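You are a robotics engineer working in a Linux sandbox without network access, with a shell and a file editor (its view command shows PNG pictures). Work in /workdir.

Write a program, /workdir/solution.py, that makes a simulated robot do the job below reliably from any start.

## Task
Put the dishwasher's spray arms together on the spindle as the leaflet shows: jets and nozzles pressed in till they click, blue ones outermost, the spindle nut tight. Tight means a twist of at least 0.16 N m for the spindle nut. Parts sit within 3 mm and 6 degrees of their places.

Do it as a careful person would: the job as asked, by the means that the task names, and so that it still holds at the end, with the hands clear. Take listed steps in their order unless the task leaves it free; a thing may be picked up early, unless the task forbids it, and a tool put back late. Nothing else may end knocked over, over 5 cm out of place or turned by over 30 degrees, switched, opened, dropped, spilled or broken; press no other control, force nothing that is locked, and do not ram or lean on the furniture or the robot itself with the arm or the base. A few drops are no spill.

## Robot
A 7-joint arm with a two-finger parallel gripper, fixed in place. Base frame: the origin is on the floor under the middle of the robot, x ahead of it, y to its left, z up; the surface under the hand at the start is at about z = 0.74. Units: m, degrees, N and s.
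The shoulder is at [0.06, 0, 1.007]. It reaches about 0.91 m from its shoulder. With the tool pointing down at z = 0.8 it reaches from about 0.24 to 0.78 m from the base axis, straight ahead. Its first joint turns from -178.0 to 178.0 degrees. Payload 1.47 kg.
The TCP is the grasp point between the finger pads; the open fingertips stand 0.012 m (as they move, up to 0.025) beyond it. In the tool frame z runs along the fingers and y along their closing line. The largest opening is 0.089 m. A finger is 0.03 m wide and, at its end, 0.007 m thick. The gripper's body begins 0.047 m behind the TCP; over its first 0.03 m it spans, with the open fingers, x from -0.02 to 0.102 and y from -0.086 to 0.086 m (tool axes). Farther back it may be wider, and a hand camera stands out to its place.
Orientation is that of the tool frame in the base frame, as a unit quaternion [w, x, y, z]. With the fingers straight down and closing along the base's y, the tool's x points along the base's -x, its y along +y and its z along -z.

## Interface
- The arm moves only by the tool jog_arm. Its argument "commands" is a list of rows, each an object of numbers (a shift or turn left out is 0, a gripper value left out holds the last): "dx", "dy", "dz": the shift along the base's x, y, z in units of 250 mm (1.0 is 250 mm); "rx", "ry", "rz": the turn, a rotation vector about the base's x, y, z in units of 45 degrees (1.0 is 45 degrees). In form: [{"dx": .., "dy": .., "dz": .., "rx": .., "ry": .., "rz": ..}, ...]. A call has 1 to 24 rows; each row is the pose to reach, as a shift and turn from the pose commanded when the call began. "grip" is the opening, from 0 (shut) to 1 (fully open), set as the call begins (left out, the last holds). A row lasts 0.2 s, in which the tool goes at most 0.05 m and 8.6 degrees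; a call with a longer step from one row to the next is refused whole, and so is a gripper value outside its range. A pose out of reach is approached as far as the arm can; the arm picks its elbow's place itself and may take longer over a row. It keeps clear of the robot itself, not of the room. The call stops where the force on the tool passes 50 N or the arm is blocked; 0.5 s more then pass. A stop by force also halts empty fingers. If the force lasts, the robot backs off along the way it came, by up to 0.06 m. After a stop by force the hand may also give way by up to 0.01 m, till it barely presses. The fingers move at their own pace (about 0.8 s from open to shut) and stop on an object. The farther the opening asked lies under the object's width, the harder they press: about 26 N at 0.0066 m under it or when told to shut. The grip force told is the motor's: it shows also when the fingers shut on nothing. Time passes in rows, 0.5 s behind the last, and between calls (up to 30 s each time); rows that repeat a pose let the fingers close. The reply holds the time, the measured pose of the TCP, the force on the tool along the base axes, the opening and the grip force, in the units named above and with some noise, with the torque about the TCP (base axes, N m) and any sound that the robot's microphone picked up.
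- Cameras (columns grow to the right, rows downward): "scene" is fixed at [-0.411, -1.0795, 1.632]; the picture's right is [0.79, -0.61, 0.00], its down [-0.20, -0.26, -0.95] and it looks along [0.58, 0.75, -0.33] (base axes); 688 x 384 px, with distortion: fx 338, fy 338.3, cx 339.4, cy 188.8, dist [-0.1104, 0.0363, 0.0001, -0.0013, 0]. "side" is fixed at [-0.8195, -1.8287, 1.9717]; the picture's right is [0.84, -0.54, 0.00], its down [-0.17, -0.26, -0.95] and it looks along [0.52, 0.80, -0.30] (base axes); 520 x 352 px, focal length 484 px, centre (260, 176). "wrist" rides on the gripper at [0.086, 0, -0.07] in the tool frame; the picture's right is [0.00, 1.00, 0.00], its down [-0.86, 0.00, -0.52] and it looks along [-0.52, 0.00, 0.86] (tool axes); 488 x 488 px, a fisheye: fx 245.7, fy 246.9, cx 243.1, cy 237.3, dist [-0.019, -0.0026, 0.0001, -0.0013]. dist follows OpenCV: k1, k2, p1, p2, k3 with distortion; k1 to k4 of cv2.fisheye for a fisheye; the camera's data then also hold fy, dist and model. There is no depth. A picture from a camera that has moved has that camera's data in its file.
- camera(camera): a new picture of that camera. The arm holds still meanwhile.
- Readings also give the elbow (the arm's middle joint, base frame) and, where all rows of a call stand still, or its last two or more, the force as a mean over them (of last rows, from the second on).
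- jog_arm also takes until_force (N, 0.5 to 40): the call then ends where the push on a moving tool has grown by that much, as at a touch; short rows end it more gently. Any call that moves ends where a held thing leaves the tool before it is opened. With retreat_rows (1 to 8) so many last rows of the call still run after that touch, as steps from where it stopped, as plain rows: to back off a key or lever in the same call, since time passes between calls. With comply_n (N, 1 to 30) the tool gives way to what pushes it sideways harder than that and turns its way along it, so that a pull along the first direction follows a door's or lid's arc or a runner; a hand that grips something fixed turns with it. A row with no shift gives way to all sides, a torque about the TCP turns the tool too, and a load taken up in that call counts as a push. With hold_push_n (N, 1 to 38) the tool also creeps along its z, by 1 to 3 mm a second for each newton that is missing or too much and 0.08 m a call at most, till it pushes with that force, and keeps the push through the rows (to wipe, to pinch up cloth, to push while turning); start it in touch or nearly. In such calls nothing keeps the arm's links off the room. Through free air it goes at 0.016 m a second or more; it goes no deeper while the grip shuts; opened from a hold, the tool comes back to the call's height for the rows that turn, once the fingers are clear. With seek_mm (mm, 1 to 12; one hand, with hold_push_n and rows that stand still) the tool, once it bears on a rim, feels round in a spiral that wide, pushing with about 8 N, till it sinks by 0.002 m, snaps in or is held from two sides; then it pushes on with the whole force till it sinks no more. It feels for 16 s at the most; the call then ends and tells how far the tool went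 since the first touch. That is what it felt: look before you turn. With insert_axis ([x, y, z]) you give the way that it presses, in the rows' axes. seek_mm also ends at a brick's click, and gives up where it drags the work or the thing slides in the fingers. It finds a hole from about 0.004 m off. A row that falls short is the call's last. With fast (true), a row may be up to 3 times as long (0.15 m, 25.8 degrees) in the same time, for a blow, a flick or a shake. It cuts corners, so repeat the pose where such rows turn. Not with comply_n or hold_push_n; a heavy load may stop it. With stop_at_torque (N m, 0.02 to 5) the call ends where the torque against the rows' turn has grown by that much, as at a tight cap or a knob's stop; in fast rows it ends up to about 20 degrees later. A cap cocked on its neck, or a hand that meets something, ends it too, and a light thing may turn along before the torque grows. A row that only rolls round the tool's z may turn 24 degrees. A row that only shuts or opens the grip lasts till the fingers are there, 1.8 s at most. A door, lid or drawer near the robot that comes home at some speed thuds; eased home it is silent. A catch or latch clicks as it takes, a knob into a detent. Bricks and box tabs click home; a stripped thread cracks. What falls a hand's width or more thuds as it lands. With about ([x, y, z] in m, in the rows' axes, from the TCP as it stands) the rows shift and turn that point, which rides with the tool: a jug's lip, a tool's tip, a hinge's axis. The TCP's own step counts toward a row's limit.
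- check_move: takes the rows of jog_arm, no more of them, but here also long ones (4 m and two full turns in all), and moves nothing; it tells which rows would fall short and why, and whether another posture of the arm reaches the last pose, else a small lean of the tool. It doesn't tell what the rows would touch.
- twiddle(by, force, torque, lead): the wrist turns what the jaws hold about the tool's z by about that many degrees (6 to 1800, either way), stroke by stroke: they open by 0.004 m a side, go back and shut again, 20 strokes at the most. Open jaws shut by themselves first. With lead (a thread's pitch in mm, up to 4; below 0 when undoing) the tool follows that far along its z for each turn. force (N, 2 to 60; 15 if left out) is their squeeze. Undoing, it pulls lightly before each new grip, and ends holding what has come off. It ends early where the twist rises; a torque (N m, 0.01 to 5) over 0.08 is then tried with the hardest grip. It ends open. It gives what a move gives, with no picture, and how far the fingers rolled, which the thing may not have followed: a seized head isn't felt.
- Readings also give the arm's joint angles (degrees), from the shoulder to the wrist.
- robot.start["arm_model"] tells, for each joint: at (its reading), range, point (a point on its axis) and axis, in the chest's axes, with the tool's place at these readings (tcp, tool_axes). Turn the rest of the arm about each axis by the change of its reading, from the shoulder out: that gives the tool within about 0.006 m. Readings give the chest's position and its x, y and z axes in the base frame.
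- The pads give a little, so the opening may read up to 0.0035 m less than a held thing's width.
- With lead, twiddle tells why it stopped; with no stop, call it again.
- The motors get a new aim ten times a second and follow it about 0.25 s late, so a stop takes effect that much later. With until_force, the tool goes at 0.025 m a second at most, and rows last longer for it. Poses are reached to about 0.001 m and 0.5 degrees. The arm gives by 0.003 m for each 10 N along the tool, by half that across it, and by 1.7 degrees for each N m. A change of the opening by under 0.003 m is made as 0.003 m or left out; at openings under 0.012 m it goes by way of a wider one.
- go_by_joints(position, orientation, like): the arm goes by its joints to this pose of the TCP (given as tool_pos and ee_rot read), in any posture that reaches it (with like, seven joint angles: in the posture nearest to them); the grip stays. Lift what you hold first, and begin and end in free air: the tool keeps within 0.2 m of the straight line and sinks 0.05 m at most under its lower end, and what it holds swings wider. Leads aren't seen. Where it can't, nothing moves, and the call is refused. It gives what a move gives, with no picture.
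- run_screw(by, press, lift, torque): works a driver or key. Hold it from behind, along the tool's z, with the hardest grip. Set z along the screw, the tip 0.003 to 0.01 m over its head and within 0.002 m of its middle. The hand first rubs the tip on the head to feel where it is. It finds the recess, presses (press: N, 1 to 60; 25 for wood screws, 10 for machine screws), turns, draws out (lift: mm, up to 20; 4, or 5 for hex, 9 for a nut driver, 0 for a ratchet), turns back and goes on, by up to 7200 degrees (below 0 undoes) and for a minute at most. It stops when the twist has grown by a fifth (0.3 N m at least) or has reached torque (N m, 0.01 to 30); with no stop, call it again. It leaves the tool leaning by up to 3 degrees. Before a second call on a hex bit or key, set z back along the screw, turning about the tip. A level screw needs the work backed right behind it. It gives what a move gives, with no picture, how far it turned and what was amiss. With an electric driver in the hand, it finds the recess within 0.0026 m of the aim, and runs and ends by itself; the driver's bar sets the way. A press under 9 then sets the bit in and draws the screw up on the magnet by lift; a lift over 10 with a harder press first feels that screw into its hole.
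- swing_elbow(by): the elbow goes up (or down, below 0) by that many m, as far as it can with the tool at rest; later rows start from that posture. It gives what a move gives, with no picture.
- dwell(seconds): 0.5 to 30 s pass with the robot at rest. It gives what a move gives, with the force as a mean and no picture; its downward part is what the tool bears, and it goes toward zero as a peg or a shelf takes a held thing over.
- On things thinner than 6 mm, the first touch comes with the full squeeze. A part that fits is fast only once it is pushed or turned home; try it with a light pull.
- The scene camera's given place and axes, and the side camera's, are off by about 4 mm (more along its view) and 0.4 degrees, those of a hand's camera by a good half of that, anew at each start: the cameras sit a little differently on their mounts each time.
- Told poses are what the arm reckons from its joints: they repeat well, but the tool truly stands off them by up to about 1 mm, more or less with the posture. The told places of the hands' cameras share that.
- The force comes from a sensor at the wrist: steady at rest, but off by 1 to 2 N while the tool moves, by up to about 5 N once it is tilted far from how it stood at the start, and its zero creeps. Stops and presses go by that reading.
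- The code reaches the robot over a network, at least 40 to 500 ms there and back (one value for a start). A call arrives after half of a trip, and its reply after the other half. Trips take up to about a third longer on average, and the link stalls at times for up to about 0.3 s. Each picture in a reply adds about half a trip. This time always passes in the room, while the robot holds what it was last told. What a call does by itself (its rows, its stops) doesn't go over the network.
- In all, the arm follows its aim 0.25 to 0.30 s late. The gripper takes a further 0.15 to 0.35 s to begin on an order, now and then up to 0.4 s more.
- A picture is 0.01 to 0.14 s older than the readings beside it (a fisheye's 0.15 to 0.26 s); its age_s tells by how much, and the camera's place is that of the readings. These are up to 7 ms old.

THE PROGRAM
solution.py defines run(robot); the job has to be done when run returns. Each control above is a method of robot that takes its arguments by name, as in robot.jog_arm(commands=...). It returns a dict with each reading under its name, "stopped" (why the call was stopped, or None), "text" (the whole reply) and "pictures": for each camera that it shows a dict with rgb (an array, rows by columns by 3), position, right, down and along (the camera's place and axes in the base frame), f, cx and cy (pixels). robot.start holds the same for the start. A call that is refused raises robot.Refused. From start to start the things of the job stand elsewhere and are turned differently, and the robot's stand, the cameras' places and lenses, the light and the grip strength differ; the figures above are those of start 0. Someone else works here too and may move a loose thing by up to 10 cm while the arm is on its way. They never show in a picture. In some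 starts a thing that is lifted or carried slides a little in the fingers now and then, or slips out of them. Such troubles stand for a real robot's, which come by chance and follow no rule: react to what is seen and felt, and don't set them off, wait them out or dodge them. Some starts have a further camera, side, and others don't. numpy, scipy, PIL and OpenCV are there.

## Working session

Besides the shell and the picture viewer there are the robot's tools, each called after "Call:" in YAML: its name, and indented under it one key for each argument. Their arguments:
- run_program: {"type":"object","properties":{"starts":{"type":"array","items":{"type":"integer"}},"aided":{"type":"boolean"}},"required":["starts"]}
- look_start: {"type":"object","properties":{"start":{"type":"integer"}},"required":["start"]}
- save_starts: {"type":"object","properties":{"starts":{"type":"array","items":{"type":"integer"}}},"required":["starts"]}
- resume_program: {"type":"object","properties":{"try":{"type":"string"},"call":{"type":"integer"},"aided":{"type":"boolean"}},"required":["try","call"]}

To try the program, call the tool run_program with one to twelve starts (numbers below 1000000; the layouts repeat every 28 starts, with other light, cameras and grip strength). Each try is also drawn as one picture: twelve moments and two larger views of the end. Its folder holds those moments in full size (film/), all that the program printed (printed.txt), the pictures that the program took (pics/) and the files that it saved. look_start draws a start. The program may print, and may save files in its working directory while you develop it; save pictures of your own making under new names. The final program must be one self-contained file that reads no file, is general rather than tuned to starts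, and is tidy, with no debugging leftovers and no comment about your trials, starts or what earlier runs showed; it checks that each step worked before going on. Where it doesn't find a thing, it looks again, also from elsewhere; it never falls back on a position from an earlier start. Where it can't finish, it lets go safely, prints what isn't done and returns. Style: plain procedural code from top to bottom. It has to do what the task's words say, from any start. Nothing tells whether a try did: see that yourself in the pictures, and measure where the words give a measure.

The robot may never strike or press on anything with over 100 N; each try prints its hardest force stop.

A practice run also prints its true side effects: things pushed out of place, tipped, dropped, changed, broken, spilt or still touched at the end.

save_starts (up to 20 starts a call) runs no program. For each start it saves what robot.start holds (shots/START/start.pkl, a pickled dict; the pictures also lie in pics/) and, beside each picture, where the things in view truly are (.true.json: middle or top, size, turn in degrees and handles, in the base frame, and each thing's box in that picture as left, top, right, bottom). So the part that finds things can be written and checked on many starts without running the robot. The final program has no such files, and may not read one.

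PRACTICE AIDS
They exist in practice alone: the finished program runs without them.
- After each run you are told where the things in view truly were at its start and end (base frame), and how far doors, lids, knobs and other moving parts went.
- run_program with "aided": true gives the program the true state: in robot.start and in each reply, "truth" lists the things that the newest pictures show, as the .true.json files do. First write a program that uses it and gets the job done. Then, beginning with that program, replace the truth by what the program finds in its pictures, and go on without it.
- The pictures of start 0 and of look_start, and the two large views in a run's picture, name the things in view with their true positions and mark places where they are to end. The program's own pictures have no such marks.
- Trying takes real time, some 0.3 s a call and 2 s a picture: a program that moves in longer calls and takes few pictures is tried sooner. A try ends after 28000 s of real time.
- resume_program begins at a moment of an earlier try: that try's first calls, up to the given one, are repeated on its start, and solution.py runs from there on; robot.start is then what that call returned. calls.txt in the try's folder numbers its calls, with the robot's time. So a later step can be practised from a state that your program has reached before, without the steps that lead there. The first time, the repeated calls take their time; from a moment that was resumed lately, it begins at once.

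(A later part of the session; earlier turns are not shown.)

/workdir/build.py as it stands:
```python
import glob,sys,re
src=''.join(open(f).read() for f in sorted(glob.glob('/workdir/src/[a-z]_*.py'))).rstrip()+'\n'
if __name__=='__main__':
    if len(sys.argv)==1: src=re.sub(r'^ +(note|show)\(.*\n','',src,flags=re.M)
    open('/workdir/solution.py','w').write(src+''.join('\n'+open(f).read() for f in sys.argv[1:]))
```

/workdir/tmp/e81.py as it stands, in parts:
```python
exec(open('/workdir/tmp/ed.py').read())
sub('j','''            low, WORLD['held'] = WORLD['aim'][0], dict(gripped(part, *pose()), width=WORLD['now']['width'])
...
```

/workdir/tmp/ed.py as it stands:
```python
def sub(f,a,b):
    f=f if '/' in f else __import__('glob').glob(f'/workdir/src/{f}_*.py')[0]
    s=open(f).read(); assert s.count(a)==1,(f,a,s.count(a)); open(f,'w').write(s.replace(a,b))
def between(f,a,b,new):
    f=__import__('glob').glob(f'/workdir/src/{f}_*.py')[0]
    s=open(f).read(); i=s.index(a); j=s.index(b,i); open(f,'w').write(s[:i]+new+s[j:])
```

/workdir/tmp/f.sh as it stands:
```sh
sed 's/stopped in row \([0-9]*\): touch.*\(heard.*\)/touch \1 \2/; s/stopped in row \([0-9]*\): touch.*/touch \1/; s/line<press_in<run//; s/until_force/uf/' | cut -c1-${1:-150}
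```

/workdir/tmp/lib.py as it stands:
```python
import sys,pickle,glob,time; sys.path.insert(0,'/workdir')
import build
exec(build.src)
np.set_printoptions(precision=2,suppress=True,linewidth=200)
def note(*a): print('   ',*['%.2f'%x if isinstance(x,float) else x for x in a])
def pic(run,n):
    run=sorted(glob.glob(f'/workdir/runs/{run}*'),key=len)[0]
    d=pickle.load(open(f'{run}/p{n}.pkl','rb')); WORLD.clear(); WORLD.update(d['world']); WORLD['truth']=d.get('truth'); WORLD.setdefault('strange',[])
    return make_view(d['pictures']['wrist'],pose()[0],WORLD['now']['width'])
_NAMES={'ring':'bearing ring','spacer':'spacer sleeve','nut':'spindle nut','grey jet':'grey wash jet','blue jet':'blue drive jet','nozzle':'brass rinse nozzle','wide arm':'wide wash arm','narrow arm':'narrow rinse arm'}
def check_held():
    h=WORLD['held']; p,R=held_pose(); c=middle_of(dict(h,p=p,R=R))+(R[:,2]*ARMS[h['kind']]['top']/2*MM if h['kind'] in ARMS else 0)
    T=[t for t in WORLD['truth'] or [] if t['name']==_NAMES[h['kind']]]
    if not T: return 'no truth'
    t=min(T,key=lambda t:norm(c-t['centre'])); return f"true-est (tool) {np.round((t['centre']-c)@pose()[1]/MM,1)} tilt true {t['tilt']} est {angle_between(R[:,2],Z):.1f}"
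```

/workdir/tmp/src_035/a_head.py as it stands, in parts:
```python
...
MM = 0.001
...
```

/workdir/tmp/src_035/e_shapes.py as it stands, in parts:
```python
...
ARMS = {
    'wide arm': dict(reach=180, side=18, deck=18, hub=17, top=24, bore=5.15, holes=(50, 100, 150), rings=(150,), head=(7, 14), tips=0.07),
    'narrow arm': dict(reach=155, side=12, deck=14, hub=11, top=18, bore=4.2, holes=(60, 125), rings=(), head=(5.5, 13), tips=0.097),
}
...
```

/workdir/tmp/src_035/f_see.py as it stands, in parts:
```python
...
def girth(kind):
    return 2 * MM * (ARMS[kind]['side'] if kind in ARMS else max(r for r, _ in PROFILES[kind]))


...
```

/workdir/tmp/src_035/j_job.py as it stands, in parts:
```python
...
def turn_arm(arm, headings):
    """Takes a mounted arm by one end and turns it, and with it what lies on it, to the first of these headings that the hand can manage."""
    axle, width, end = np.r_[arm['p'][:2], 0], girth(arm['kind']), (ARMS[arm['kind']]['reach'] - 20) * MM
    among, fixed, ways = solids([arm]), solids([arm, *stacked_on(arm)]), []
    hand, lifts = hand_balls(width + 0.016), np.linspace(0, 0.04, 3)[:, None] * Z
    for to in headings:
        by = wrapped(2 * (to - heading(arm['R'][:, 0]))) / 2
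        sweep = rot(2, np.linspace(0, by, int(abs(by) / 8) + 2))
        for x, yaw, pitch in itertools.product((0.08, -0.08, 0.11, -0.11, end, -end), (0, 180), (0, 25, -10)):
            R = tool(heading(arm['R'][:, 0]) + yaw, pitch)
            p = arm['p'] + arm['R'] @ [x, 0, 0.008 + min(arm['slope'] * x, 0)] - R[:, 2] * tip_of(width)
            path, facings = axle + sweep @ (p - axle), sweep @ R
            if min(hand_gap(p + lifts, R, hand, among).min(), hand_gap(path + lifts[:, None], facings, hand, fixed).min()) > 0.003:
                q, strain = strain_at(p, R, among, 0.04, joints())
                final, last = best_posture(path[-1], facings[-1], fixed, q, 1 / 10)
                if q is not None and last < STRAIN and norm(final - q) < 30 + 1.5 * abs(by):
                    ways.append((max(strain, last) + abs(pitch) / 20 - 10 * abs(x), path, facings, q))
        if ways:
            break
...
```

```bash
cd /workdir; sed -n 242,392p runs/035_start110/log.txt | grep -v "PIC\|true-est\|    held" | tmp/f.sh 150
```

```text
    TAKE grey jet [701.24 171.96 748.85] axis [-0.91 -0.42 -0.01] tool [ 0.08  0.04 -1.  ] total 3.74 False
165 341s grip<take<fetch  [ 633.9 -253.7  849.2] e[-0.6 -0.  -0.4] F[1.0, 0.7, -0.2] w32.4  
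166 346s line<travel<take  [ 633.6 -253.1 1059.7] e[-0.3  0.6 -0.3] F[1.0, 1.1, -0.5] w32.4  
167 349s by_joints<travel<take  [722.  -41.4 967.1] e[-0.  -0.2  0. ] F[0.8, 0.7, 0.0] w32.4   q[-54.  36.  43. 104.  82.  46. 141.]
168 352s by_joints<travel<take  [717.8  44.  865.4] e[ 0.1 -0.3 -0.4] F[0.3, 0.4, -0.5] w32.4   q[ -3.  41.  -9.  85.  61.  65. 146.]
169 354s by_joints<travel<take  [686.  164.7 898.7] e[-0.5 -0.4 -1.3] F[0.0, 0.0, -0.3] w32.4   q[ 51.  48. -55.  80.  42.  69. 148.]
170 356s line<travel<take  [687.2 165.5 827.8] e[0.7 0.4 0.6] F[0.3, 0.3, 0.1] w32.4  
172 357s line<take<fetch  [686.5 165.5 802.3] e[-0.1  0.4  0.1] F[0.3, 0.0, -0.2] w32.4  
173 360s line<take<fetch {'uf': 5} [686.7 164.9 767.5] e[ 0.1 -0.2  0.3] F[0.0, 0.4, -0.4] w32.4  
    beside 0.45 [ 0.85  0.44 -1.32] 0.89
175 361s line<take<fetch  [687.1 165.7 767. ] e[-0.4  0.2 -0.2] F[-0.3, 0.5, -0.3] w32.4  
176 362s grip<take<fetch  [687.1 165.7 767. ] e[-0.4  0.2 -0.2] F[-0.1, 0.6, -0.3] w17.5  
177 366s line<take<fetch {'uf': 15} [687.7 165.1 827.7] e[ 0.2 -0.4  0.5] F[0.2, -0.3, -0.7] w17.5  
178 370s by_joints<travel<hover  [ 634.5   24.9 1024.2] e[ 0.4 -0.3  0.8] F[0.1, 0.3, -0.1] w17.5   q[  3.  15.  -0.  90.  -0.  70. 140.]
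179 372s by_joints<travel<hover  [668.3  56.5 889.2] e[-0.   0.5 -0. ] F[0.9, 0.3, -0.3] w17.5   q[-47.  38.  39. 111.  77.  51. 139.]
180 375s by_joints<travel<hover  [ 630.1 -107.   940.3] e[-0.4  0.4  0.3] F[0.9, 0.7, -0.7] w17.5   q[-98.  62.  80. 132. 154.  31. 137.]
181 376s line<travel<hover  [ 630.4 -107.2  846.2] e[-0.1  0.2  0.3] F[1.1, 0.8, -0.2] w17.5  
    arm wide arm 0.79 [-0.77 -0.54  0.62] 87.96 [-0.15 -0.29]
183 378s line<enter<set_in  [ 633.9 -106.3  837.8] e[ 0.7 -0.3  0.8] F[0.9, 0.7, -0.4] w17.5  
184 381s line<lower<enter {'uf': 8} [ 635.  -106.   815.9] e[1.8 0.  9.7] F[1.0, 1.0, 2.1] w17.5 touch 12
    high 0.92
185 384s line<lower<set_in {'uf': 19} [ 638.3 -106.   814. ] e[ 3.3  0.  28.1] F[0.7, 0.7, 2.5] w17.5 touch 10
186 386s line<set_in<press_in  [ 638.4 -105.5  843.8] e[ 0.1  0.5 -1.4] F[0.8, 0.8, -0.4] w17.5  
187 387s line<travel<hover  [ 638.2 -105.4  898.7] e[-0.2  0.1 -1.3] F[1.1, 0.6, -0.4] w17.5  
188 388s by_joints<travel<hover  [ 633.9 -108.1  900.5] e[ 0.7 -0.   0.5] F[1.4, 0.9, -0.1] w17.5   q[-95.  68.  75. 130. 150.  32. 135.]
189 390s line<travel<hover  [ 633.5 -107.8  846. ] e[0.3 0.3 0.1] F[1.0, 0.7, -0.1] w17.5  
    arm wide arm 0.76 [-0.94 -0.6   0.59] 85.34 [-0.06 -0.2 ]
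191 391s line<enter<set_in  [ 637.2 -110.9  837.6] e[-0.  -0.4  0.7] F[0.9, 0.4, -0.3] w17.5  
192 393s line<lower<enter {'uf': 5} [ 637.8 -110.3  824.9] e[ 0.6  0.2 18.8] F[0.8, 0.0, 1.2] w17.5 touch 7
    high 9.81
    arm wide arm 0.78 [-0.68 -0.56  1.61] 85.05 [-3.3  -0.48]
    tip [-4.73 -0.02 -2.08] axis [ 1.   -0.23 57.29]
    deck 4.98 1.60
194 396s bear_down<slide<enter {'hold_push_n': 2.9, 'insert_axis': [0, 0, -1]} [ 638.6 -109.   824.4] e F[0.9, -1.1, 2.4] w17.5  
195 398s bear_down<slide<enter {'hold_push_n': 2.9, 'insert_axis': [0, 0, -1]} [ 639.4 -105.8  824.4] e F[0.7, -1.1, 2.8] w17.5  
196 399s bear_down<slide<enter {'hold_push_n': 2.9, 'insert_axis': [0, 0, -1]} [ 639.6 -104.3  824.1] e F[0.7, -0.3, 3.0] w17.5  
197 401s bear_down<slide<enter {'hold_push_n': 2.9, 'insert_axis': [0, 0, -1]} [ 639.7 -104.3  824.1] e F[0.8, -0.3, 3.2] w17.5  
198 402s bear_down<slide<enter {'hold_push_n': 2.9, 'insert_axis': [0, 0, -1]} [ 640.  -104.3  824.1] e F[0.8, 1.0, 2.9] w17.5  
199 403s slide<enter<set_in  [ 640.  -104.2  824.1] e F[0.9, 0.1, 3.3] w17.5  
200 405s line<lower<enter {'uf': 5} [ 640.7 -104.2  824.4] e[ 0.7  0.  12.3] F[0.8, -0.7, 2.3] w17.5 touch 5
201 422s bear_down<seek<enter {'hold_push_n': 7.9, 'insert_axis': [0, 0, -1], 'seek_mm': 3} [ 637.7 -104.4  823.8] e F[1.5, 3.6, 7.1] w17.5  ['the too
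    drop 1.10
202 424s line<set_in<press_in  [ 637.  -108.7  839.2] e[-0.7 -4.3 -4.4] F[1.1, 0.4, -0.2] w17.5  
203 425s line<set_in<press_in  [ 637.1 -104.1  843.4] e[-0.6  0.3 -0.2] F[0.8, 0.4, -0.5] w17.5  
204 426s line<travel<hover  [ 637.1 -103.2  900.2] e[0.  0.9 0.2] F[1.0, 0.5, -0.4] w17.5  
205 427s by_joints<travel<hover  [ 639.1 -107.8  900.8] e[0.1 0.5 0.8] F[1.0, 0.8, -0.2] w17.5   q[-94.  68.  75. 129. 150.  32. 135.]
206 428s line<travel<hover  [ 638.7 -108.4  843.7] e[-0.3 -0.1  0.1] F[1.0, 0.4, -0.3] w17.5  
    arm wide arm 0.75 [-0.49 -0.69  0.55] 85.96 [ 0.07 -0.15]
208 430s line<enter<set_in  [ 638.3 -110.7  835.7] e[ 0.  -0.1  0.8] F[1.0, 0.6, -0.3] w17.5  
209 432s line<lower<enter {'uf': 5} [ 639.2 -110.   824.6] e[ 0.9  0.6 20.6] F[1.0, 0.8, 1.2] w17.5 touch 7
    high 11.81
    arm wide arm 0.80 [-0.41 -0.47  1.46] 85.28 [-3.12 -0.23]
    tip [-4.39  0.08 -0.28] axis [ 0.79  0.12 57.29]
    deck 4.42 0.51
211 434s bear_down<slide<enter {'hold_push_n': 2.7, 'insert_axis': [0, 0, -1]} [ 639.  -109.6  824.6] e F[0.5, -1.0, 2.4] w17.5  
212 436s bear_down<slide<enter {'hold_push_n': 2.7, 'insert_axis': [0, 0, -1]} [ 639.8 -105.3  822.1] e F[0.6, -1.6, 0.9] w17.5  
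213 437s slide<enter<set_in  [ 639.1 -106.   822.4] e F[1.0, -0.2, 0.0] w17.5  
214 439s line<lower<enter {'uf': 5} [ 639.4 -105.8  815.6] e[0.3 0.2 5.2] F[0.9, -0.2, 1.9] w17.5 touch 7
    drop 9.00
215 442s line<lower<set_in {'uf': 19} [ 640.9 -106.5  814.2] e[ 1.5 -0.7 28.6] F[1.2, 0.2, 4.4] w17.5 touch 10
216 444s line<set_in<press_in  [ 639.4 -105.5  841.9] e[-1.5  1.  -1.5] F[1.1, 0.5, -0.2] w17.5  
217 445s line<set_in<press_in  [ 640.2 -106.9  843.4] e[-0.7 -0.4 -0. ] F[1.0, 0.6, -0.4] w17.5  
218 446s line<travel<hover  [ 639.5 -106.9  899.8] e[-0.7  0.  -0.2] F[0.9, 0.5, 0.0] w17.5  
219 447s by_joints<travel<hover  [ 638.7 -108.   900.5] e[0.  0.4 0.5] F[1.0, 0.6, -0.2] w17.5   q[-94.  70.  75. 129. 148.  32. 135.]
220 449s line<travel<hover  [ 638.4 -107.9  843.3] e[-0.3  0.5 -0.1] F[1.2, 1.0, -0.1] w17.5  
    arm wide arm 0.79 [-0.6  -0.23  0.57] 86.52 [ 0.03 -0.07]
222 450s line<enter<set_in  [ 637.5 -110.2  834.7] e[ 0.1 -0.1  0.3] F[1.4, 0.4, -0.3] w17.5  
223 452s line<lower<enter {'uf': 5} [ 638.3 -110.   824.1] e[ 0.9  0.1 20.5] F[0.8, 0.4, 1.3] w17.5 touch 7
    high 11.70
    arm wide arm 0.79 [-0.83 -0.48  1.48] 85.83 [-3.35 -0.27]
    tip [-4.52 -0.16 -0.03] axis [ 0.59 -0.07 57.3 ]
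    deck 4.52 0.32
225 454s bear_down<slide<enter {'hold_push_n': 2.9, 'insert_axis': [0, 0, -1]} [ 637.5 -108.   824.2] e F[0.9, -1.3, 3.2] w17.5  
226 456s bear_down<slide<enter {'hold_push_n': 2.9, 'insert_axis': [0, 0, -1]} [ 638.6 -105.5  819.2] e F[0.7, -2.1, 0.7] w17.5  
227 458s slide<enter<set_in  [ 637.8 -105.5  819. ] e F[1.1, -0.9, -0.2] w17.5  
228 459s line<lower<enter {'uf': 5} [ 638.2 -105.8  815.2] e[ 0.4 -0.3  8.2] F[0.9, 0.1, 1.9] w17.5 touch 6
    drop 8.90
229 462s line<lower<set_in {'uf': 19} [ 640.9 -106.5  813.7] e[ 2.7 -0.7 28.5] F[0.8, 0.4, 2.8] w17.5 touch 10
230 463s line<set_in<press_in  [ 637.3 -107.5  816.8] e[-0.2  0.2 -1.3] F[1.0, 0.3, 0.2] w17.5  
231 465s grip<let_go<set_in  [ 637.3 -107.3  817. ] e[-0.2  0.4 -1.1] F[1.1, 1.2, 0.2] w25.2  
232 466s line<set_in<press_in  [ 637.4 -107.8  846.9] e[-0.1 -0.1 -1.2] F[0.7, 0.7, -0.4] w25.2  
233 467s grip<push_home<press_in  [ 637.6 -107.6  847. ] e[ 0.1  0.1 -1.1] F[1.1, 0.6, -0.2] w0.0  
234 469s line<travel<hover  [ 637.  -107.6  998.5] e[-0.6 -0.  -1.5] F[0.9, 0.6, -0.2] w0.0  
235 472s by_joints<travel<hover  [717.  -29.7 915.7] e[ 0.2 -0.4 -0.2] F[0.9, 0.7, -0.4] w0.0   q[-51.  43.  38. 103.  83.  52. 111.]
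236 474s by_joints<travel<hover  [673.9 -14.2 875.3] e[ 0.2  0.7 -0. ] F[0.5, 0.4, -0.1] w0.0   q[-27.  35.  14.  93.  44.  61.  99.]
237 475s by_joints<travel<hover  [ 655.4 -105.6  900.1] e[-0.4  0.1  0.1] F[0.5, 0.6, -0.2] w0.0   q[-6. 30. -5. 88.  3. 63. 87.]
238 476s line<travel<hover  [ 655.9 -105.9  876.2] e[ 0.1 -0.2 -0.1] F[0.5, 0.1, -0.2] w0.0  
    arm wide arm 0.58 [-0.4  -0.71  0.09] 86.66 [-0.19 -0.04]
240 478s line<push_home<press_in  [ 656.6 -102.3  853.6] e[0.6 0.2 0.4] F[0.2, 0.2, -0.1] w0.0  
241 482s line<lower<push_home {'uf': 22} [ 661.9 -101.9  836.5] e[ 5.9  0.6 28.3] F[-0.2, 0.5, 2.9] w0.0 touch 20 heard: snap']
242 484s line<push_home<press_in  [ 662.3 -101.5  848.8] e[ 0.4  0.4 -1.5] F[0.3, 0.2, 0.0] w0.0  
243 485s line<push_home<press_in  [ 662.1 -101.9  872.1] e[-0.2 -0.4 -1.7] F[0.3, 0.1, 0.1] w0.0  
    STEP ('grey jet', 'wide arm', array([-0.1 ,  0.  ,  0.02]))
    TAKE grey jet [845.89  91.41 748.93] axis [ 0.95 -0.3  -0.  ] tool [ 0.4  -0.13 -0.91] total 0.76 False
244 488s grip<take<move_aside  [ 662.  -101.9  871.8] e[-0.3 -0.4 -2. ] F[0.4, 0.1, -0.1] w32.0  
245 490s by_joints<travel<take  [851.3  90.  900.7] e[-0.   0.3  0.7] F[0.2, 0.4, -0.1] w32.0   q[12. 61. -7. 44. -6. 54. 30.]
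246 491s line<travel<take  [850.8  89.5 829.9] e[-0.5 -0.2 -0.3] F[0.2, 0.5, -0.3] w32.0  
248 492s line<take<move_aside  [851.5  89.8 804.2] e[ 0.2  0.2 -1. ] F[0.6, 0.2, -0.4] w32.0  
249 495s line<take<move_aside {'uf': 5} [851.2  89.5 770.7] e[-0.1 -0.1  0.5] F[0.5, 0.2, 0.1] w32.0  
    beside 0.79 [-0.03  0.12 -0.26] 0.91
251 496s grip<take<move_aside  [851.2  89.5 770.8] e[-0.1 -0.1  0.6] F[0.3, 0.2, -0.1] w17.9  
252 500s line<take<move_aside {'uf': 15} [851.5  89.7 830.3] e[0.2 0.1 0.1] F[0.6, 0.3, -0.1] w17.9  
253 502s line<travel<lay_down  [807.8  85.1 940.2] e[-0.1 -0.   0.2] F[0.5, 0.1, -0.5] w17.9  
254 504s by_joints<travel<lay_down  [485.  155.4 806. ] e[-0.7  0.7 -0.4] F[0.6, 0.2, -0.3] w17.9   q[-42.  14.  57. 143. -79.  17.  86.]
256 508s line<lay_down<move_aside {'uf': 5} [485.4 155.  770.9] e[-0.3  0.3  1.5] F[0.3, 0.0, 0.4] w17.9 touch 11
257 509s grip<let_go<lay_down  [485.4 155.1 770.9] e[0.  0.1 0. ] F[0.3, 0.2, -0.1] w29.6  
258 510s line<lay_down<move_aside  [485.4 154.8 810.9] e[ 0.  -0.3 -0. ] F[0.2, 0.3, -0.2] w29.6  
259 512s grip<turn_arm<square_arms  [485.5 154.8 810.9] e[ 0.1 -0.3 -0. ] F[0.3, 0.0, -0.1] w52.4  
260 514s by_joints<travel<turn_arm  [659.  -45.9 900.1] e[-0.3  0.4  0.1] F[0.4, 0.0, -0.4] w52.4   q[-13.  29.  11.  89.  -6.  62.  92.]
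261 516s line<travel<turn_arm  [659.1 -46.7 856.6] e[-0.2 -0.4 -0.1] F[0.5, 0.0, -0.2] w52.4  
262 519s line<turn_arm<square_arms {'uf': 5} [659.8 -46.5 817.4] e[ 0.5 -0.2  0.7] F[0.2, 0.1, 1.5] w52.8  
263 521s grip<turn_arm<square_arms  [660.3 -44.2 819.9] e[1.  2.1 3.2] F[0.8, 2.3, 4.6] w0.0  
    PRINT grey jet: the wide arm could not be taken
264 523s free_hand<run<run {'seconds': 1} [660.2 -44.3 819.8] e F[0.6, 2.6, 4.6] w0.0  
265 524s line<free_hand<run  [658.9 -46.  840.3] e[-1.3 -1.7 -9.5] F[0.3, 0.7, -0.5] w0.0 stopped in row 4: the held thing left the tool; the commande
    PRINT grey jet: stopped in row 4: the held thing left the tool; the commanded pose is now the measured one
266 526s free_hand<run<run {'seconds': 1} [658.8 -46.  840.3] e F[0.3, 0.1, 0.2] w0.0  
267 527s line<free_hand<run  [658.7 -46.1 870.5] e[-0.1 -0.1  0.2] F[0.5, 0.0, -0.1] w0.0  
268 529s line<travel<look_at_arms  [658.1 -46.4 939.8] e[-0.6 -0.3 -0.2] F[0.1, 0.1, 0.1] w0.0  
269 532s by_joints<travel<look_at_arms  [ 555.7 -205.7  969.9] e[ 0.1 -0.4 -0.8] F[0.8, 0.4, -0.1] w0.0   q[-22.   3.  -2. 117.   8.  47. -30.]
270 534s grip<look_at_arms<take_stock  [ 555.8 -205.5  969.7] e[ 0.2 -0.2 -1. ] F[0.8, 0.4, -0.2] w88.8  
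```

```bash
cd /workdir; sed -n '725,740p;755,790p;805,822p;871,905p' runs/035_start110/log.txt | grep -v "PIC\|true-est\|    held" | tmp/f.sh 150
```

```text
    TAKE nozzle [597.1  -16.99 747.81] axis [ 0.11  0.99 -0.02] tool [-0.05 -0.42 -0.91] total 1.95 False
501 932s grip<take<move_aside  [710.8 -81.8 893.2] e[ 0.  -1.   0.6] F[1.0, 0.9, -0.5] w29.6  
502 933s line<travel<take  [ 710.9  -83.1 1000.8] e[ 0.1 -1.3  0.8] F[0.5, 0.4, -0.9] w29.6  
503 935s by_joints<travel<take  [597.7 -12.4 900.8] e[0.1 0.1 0.8] F[0.1, 0.1, -0.5] w29.6   q[  9.  21.  -1. 102. -26.  66. 117.]
504 936s line<travel<take  [597.7 -12.5 830.1] e[ 0.1 -0.  -0.1] F[0.3, 0.2, -0.3] w29.6  
506 938s line<take<move_aside  [596.3 -12.8 806. ] e[-0.1 -0.   0.8] F[-0.1, -0.1, -0.4] w29.6  
507 940s line<take<move_aside {'uf': 5} [596.5 -12.9 770.6] e[ 0.1 -0.1  0.4] F[-0.1, 0.0, -0.3] w29.6  
    beside 0.77 [ 0.01  0.26 -0.67] 0.69
509 942s grip<take<move_aside  [596.5 -12.9 770.7] e[ 0.1 -0.1  0.5] F[0.2, 0.1, -0.2] w14.8  
510 945s line<take<move_aside {'uf': 15} [596.3 -12.7 831.1] e[-0.1  0.1  0.9] F[-0.1, 0.2, -0.5] w14.8  
511 947s line<travel<lay_down  [596.4 -12.5 860.3] e[0.1 0.2 0.3] F[-0.3, 0.4, -0.4] w14.8  
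512 948s by_joints<travel<lay_down  [545.5 -48.9 828.9] e[45.5 12.2 22.3] F[0.6, -1.0, -1.4] w0.0 the held thing left the tool; the commanded pose is 
    PRINT nozzle: the held thing left the tool; the commanded pose is now the measured one
513 950s free_hand<run<run {'seconds': 1} [547.  -46.4 830.7] e F[0.1, 0.1, -0.5] w0.0  
526 968s line<scan<take_stock  [615.9 134.9 940.6] e[ 0.3  0.2 -0.1] F[0.0, 0.2, -0.4] w88.8  
528 970s line<scan<take_stock  [420.5 134.4 936.7] e[ 0.2 -0.3 -0.7] F[-0.1, 0.1, -0.4] w88.8  
530 972s line<scan<take_stock  [420.5 -66.1 937.1] e[ 0.2 -0.8 -0.3] F[-0.1, 0.5, -0.2] w88.8  
532 974s line<scan<take_stock  [ 420.6 -285.5  937.7] e[ 0.3 -0.2  0.3] F[0.2, 0.2, -0.2] w88.8  
534 976s line<scan<take_stock  [ 420.5 -420.4  936.9] e[ 0.2 -0.4 -0.5] F[0.0, 0.1, 0.1] w88.8  
    nut [ -41. -388.    9.] Rz 1.00 m 1.49
    nozzle [-75. 322.   8.] Rz -0.01 m 1.34
    STEP ('nozzle', 'narrow arm', array([-0.12,  0.  ,  0.01]))
    TAKE nozzle [575.58 116.37 747.59] axis [ 0.68 -0.73 -0.01] tool [ 0.  0. -1.] total 0.53 True
536 982s grip<take<move_aside  [ 420.5 -420.   936.9] e[ 0.2  0.  -0.5] F[0.0, 0.0, 0.1] w37.6  
537 984s by_joints<travel<take  [577.5 127.3 860. ] e[ 0.6  0.9 -0. ] F[0.2, 0.0, -0.2] w37.6   q[ 21.  19.  -7. 111.   3.  50. -78.]
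538 985s line<travel<take  [576.8 125.7 825.3] e[-0.1 -0.7 -0.5] F[0.0, 0.3, -0.4] w37.6  
540 986s line<take<move_aside  [575.4 126.2 800.9] e[-0.2 -0.5  0.1] F[0.0, 0.3, -0.1] w37.6  
541 988s line<take<move_aside {'uf': 5} [575.4 126.3 765.2] e[-0.2 -0.4 -0.6] F[0.0, -0.1, 0.0] w37.6  
    beside 0.73 [ 0.12 -0.04 -0.13] 0.67
543 990s grip<take<move_aside  [575.5 126.3 765.5] e[-0.1 -0.4 -0.3] F[0.2, -0.1, -0.2] w14.8  
544 993s line<take<move_aside {'uf': 15} [575.5 126.5 825.9] e[-0.1 -0.2  0.1] F[-0.1, 0.3, -0.6] w14.8  
545 995s by_joints<travel<lay_down  [480.1 164.4 800.9] e[ 0.2  0.1 -0. ] F[-0.1, 0.3, -0.1] w14.8   q[ 25.  12.  -3. 133.   1.  35. -69.]
547 998s line<lay_down<move_aside {'uf': 5} [480.5 164.2 765.3] e[ 0.6 -0.1  1.4] F[0.1, -0.1, 0.3] w14.8 touch 11
548 999s grip<let_go<lay_down  [480.5 164.2 765.2] e[ 0.   0.  -0.1] F[0.1, 0.2, -0.2] w26.4  
549 1000s line<lay_down<move_aside  [480.7 164.8 805.8] e[0.2 0.6 0.6] F[0.0, 0.1, -0.1] w26.4  
    PRINT nozzle: the hand cannot get at the nozzle
550 1002s free_hand<run<run {'seconds': 1} [480.6 164.7 805.4] e F[-0.1, 0.3, -0.3] w26.4  
551 1004s line<free_hand<run  [480.5 164.2 835.2] e[-0.1 -0.5 -0.2] F[-0.1, 0.0, -0.5] w26.4  
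552 1006s by_joints<travel<look_at_arms  [ 522.8 -192.5 1058.8] e[ 0.7  0.4 -1.2] F[0.1, 0.3, -0.5] w26.4   q[-14.  -7. -10. 113.   6.  60. -27.]
553 1008s line<travel<look_at_arms  [ 556.3 -205.1  971. ] e[0.7 0.2 0.3] F[0.2, 0.0, -0.7] w26.4  
567 1024s line<scan<take_stock  [381.5 194.8 890.4] e[-0.6  0.1 -0.4] F[-0.3, 0.2, -0.6] w88.8  
569 1026s line<scan<take_stock  [381.4  14.9 890.5] e[-0.7  0.2 -0.3] F[0.2, -0.1, -0.4] w88.8  
571 1028s line<scan<take_stock  [ 381.9 -175.7  890.9] e[-0.2 -0.4  0.1] F[0.2, 0.2, -0.4] w88.8  
573 1030s line<scan<take_stock  [ 381.8 -395.6  890.4] e[-0.3 -0.3 -0.4] F[0.3, 0.1, -0.4] w88.8  
575 1031s line<scan<take_stock  [ 382.1 -420.2  890.7] e[ 0.  -0.2 -0.1] F[0.1, 0.1, -0.2] w88.8  
    nozzle [-170.  366.    8.] Rz 0.01 m 1.52
    nut [ -41. -388.    9.] Rz 1.00 m 1.49
    STEP ('nozzle', 'narrow arm', array([-0.12,  0.  ,  0.01]))
    TAKE nozzle [480.54 160.84 747.51] axis [ 0.01 -1.    0.01] tool [ 0. -0. -1.] total 0.81 False
577 1036s grip<take<fetch  [ 382.1 -419.9  890.7] e[ 0.   0.1 -0.1] F[0.0, 0.0, -0.4] w29.3  
578 1039s by_joints<travel<take  [ 543.5 -163.2 1004.5] e[0.8 0.2 0.3] F[0.0, -0.3, -0.1] w29.3   q[ 33. -14. -51. 128. -11.  38.  32.]
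579 1041s by_joints<travel<take  [480.3 145.7 825.7] e[-0.3 -0.  -0.3] F[0.3, 0.1, -0.3] w29.3   q[ 26.   8.  -7. 133.   2.  39. 108.]
    TAKE nut [ 609.3  -593.59  748.97] axis [0. 0. 1.] tool [ 0.11 -0.41 -0.91] total 1.98 False
609 1091s grip<take<move_aside  [ 556.1 -205.2  970.7] e[0.5 0.1 0. ] F[0.0, 0.1, -0.8] w46.0  
610 1093s by_joints<travel<take  [ 607.2 -586.   830.1] e[-0.  -0.1  0.6] F[0.2, 0.0, -0.9] w46.0   q[-38.  69. -17.  41.   3.  50.  32.]
612 1095s line<take<move_aside  [ 606.2 -586.7  804.4] e[-0.2  0.  -0.1] F[0.2, -0.4, -0.7] w46.0  
613 1097s line<take<move_aside {'uf': 5} [ 606.3 -587.3  769.1] e[-0.1 -0.6 -0.4] F[0.1, 0.5, -0.9] w46.0  
    beside 0.80 [ 0.01 -0.08  0.46] 0.00
615 1099s grip<take<move_aside  [ 606.5 -587.2  769.6] e[ 0.1 -0.5  0.1] F[0.0, 0.3, -0.3] w32.0  
616 1103s line<take<move_aside {'uf': 15} [ 606.3 -586.4  829.7] e[-0.1  0.3  0.2] F[0.0, 0.3, -1.0] w32.0  
617 1106s by_joints<travel<lay_down  [ 420.1 -417.7  804.2] e[0.1 0.1 0.1] F[0.1, 0.1, -1.1] w32.0   q[-52.  22.   5. 123. -49.  24.  86.]
619 1110s line<lay_down<move_aside {'uf': 5} [ 420.2 -418.3  769.5] e[ 0.2 -0.5  2.4] F[-0.6, 0.3, 2.1] w32.0  
620 1111s grip<let_go<lay_down  [ 420.5 -418.2  767.9] e[ 0.5 -0.4  0.8] F[1.2, -0.6, 1.7] w43.6  
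621 1112s line<lay_down<move_aside  [ 420.4 -417.6  808. ] e[-0.1  0.6  0.1] F[0.2, 0.2, -0.9] w43.9  
    TAKE nut [ 420.31 -425.57  753.16] axis [0. 0. 1.] tool [ 0.  0. -1.] total 0.18 False
622 1115s grip<take<fetch  [ 420.5 -417.6  808. ] e[0.  0.6 0.1] F[0.1, -0.1, -0.6] w46.8  
623 1116s line<travel<take  [ 420.7 -417.5  859.9] e[ 0.2  0.1 -0.1] F[0.1, 0.3, -0.8] w46.8  
624 1120s by_joints<travel<take  [ 420.6 -425.2  824.7] e[ 0.3  0.4 -0.6] F[-0.1, -0.1, -0.5] w46.8   q[-47.  26.  -3. 107.   2.  47. -51.]
626 1121s line<take<fetch  [ 422.6 -425.   799.8] e[ 0.3  0.  -0.5] F[-0.1, 0.2, -0.8] w46.8  
627 1123s line<take<fetch {'uf': 5} [ 422.2 -425.4  765.1] e[-0.1 -0.4 -0.2] F[0.1, 0.0, -0.7] w46.8  
    beside 0.51 [ 0.13 -0.14  0.29] 0.00
629 1126s grip<take<fetch  [ 422.1 -425.4  765.3] e[-0.2 -0.4  0. ] F[0.0, 0.0, -0.4] w32.0  
630 1129s line<take<fetch {'uf': 15} [ 422.5 -424.6  825.4] e[0.2 0.4 0.1] F[-0.2, -0.2, -1.1] w32.0  
631 1132s by_joints<travel<hover  [ 649.7 -206.1 1060.2] e[-0.4 -0.6  0.2] F[-0.2, 0.0, -0.9] w32.0   q[-17.  34.  -4.  54.   2.  92. -48.]
632 1134s line<travel<hover  [ 650.7 -205.4  907.4] e[0.6 0.1 0.4] F[-0.5, 0.2, -0.7] w32.0  
634 1135s line<start_nut<screw_on  [ 651.1 -205.3  895.4] e[ 0.5 -0.3  0.5] F[-0.1, 0.1, -1.1] w32.0  
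635 1137s line<lower<start_nut {'uf': 4} [ 651.6 -204.6  884.8] e[1.  0.4 6.4] F[1.5, 1.9, -0.1] w32.0 touch 8
```

```bash
cd /workdir; cat > tmp/e82.py <<'E'
exec(open('/workdir/tmp/ed.py').read())
sub('j','''    axle, width, end = np.r_[arm['p'][:2], 0], girth(arm['kind']), (ARMS[arm['kind']]['reach'] - 20) * MM
''','''    sizes, axle, width = ARMS[arm['kind']], np.r_[arm['p'][:2], 0], girth(arm['kind'])
    end = (sizes['reach'] - 20) * MM
''')
sub('j','''[x, 0, 0.008 + min(arm['slope'] * x, 0)]''','''[x, 0, 0.008 - sizes['tips'] * (abs(x) - sizes['hub'] * MM)]''')
E
python3 tmp/e82.py; cat tmp/t66.py; python3 tmp/t66.py | tail -30
```

```text
exec(open('/workdir/tmp/lib.py').read())
class Stop(Exception): pass
def grip(w): 
    f=sys._getframe(1); print('ways',len(f.f_locals['ways']),f.f_locals['path'][[0,-1]]*1e3,min(w[0] for w in f.f_locals['ways'])); raise Stop
for run,n in (('032_start21',886),('032_start27',813)):
    v=pic(run,n); 
    for arm in mounted_arms()[::-1]: measure_arm(arm,[v])
    WORLD['fixed'].pop('swept',None)
    for f in (square_arms,lambda:uncover(mounted_arms()[0])):
        try: f()
        except Stop: pass
        except Trouble as e: print(e)
    arm narrow arm 0.81 [-1.24  0.44  0.21] 143.95 [0.2 0. ]
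    arm wide arm 0.65 [-0.85  0.34  0.16] 174.49 [-0.11  0.16]
ways 1 [[ 491.5  -138.63  807.25]
 [ 650.76    6.    807.25]] -1.4947270369483716
ways 3 [[ 491.5  -138.63  807.25]
 [ 527.28 -255.75  807.25]] -1.5021401766099356
    arm narrow arm 0.83 [-0.56 -0.46 -0.02] 138.30 [-0.06 -0.09]
    arm wide arm 0.70 [-0.11 -0.52  0.07] 167.96 [-0.14 -0.05]
ways 3 [[494.3   28.1  807.25]
 [650.78 154.73 807.25]] -1.5296747791745566
ways 2 [[494.3   28.1  807.25]
 [516.54 -92.32 807.25]] -1.5668803174244843
```

```bash
cd /workdir; cp -r src tmp/src_036; python3 build.py dev.py; df -h . | tail -1; du -sh runs
```

```text
/dev/vda        252G   14G   68G  17% /
12G	runs
```

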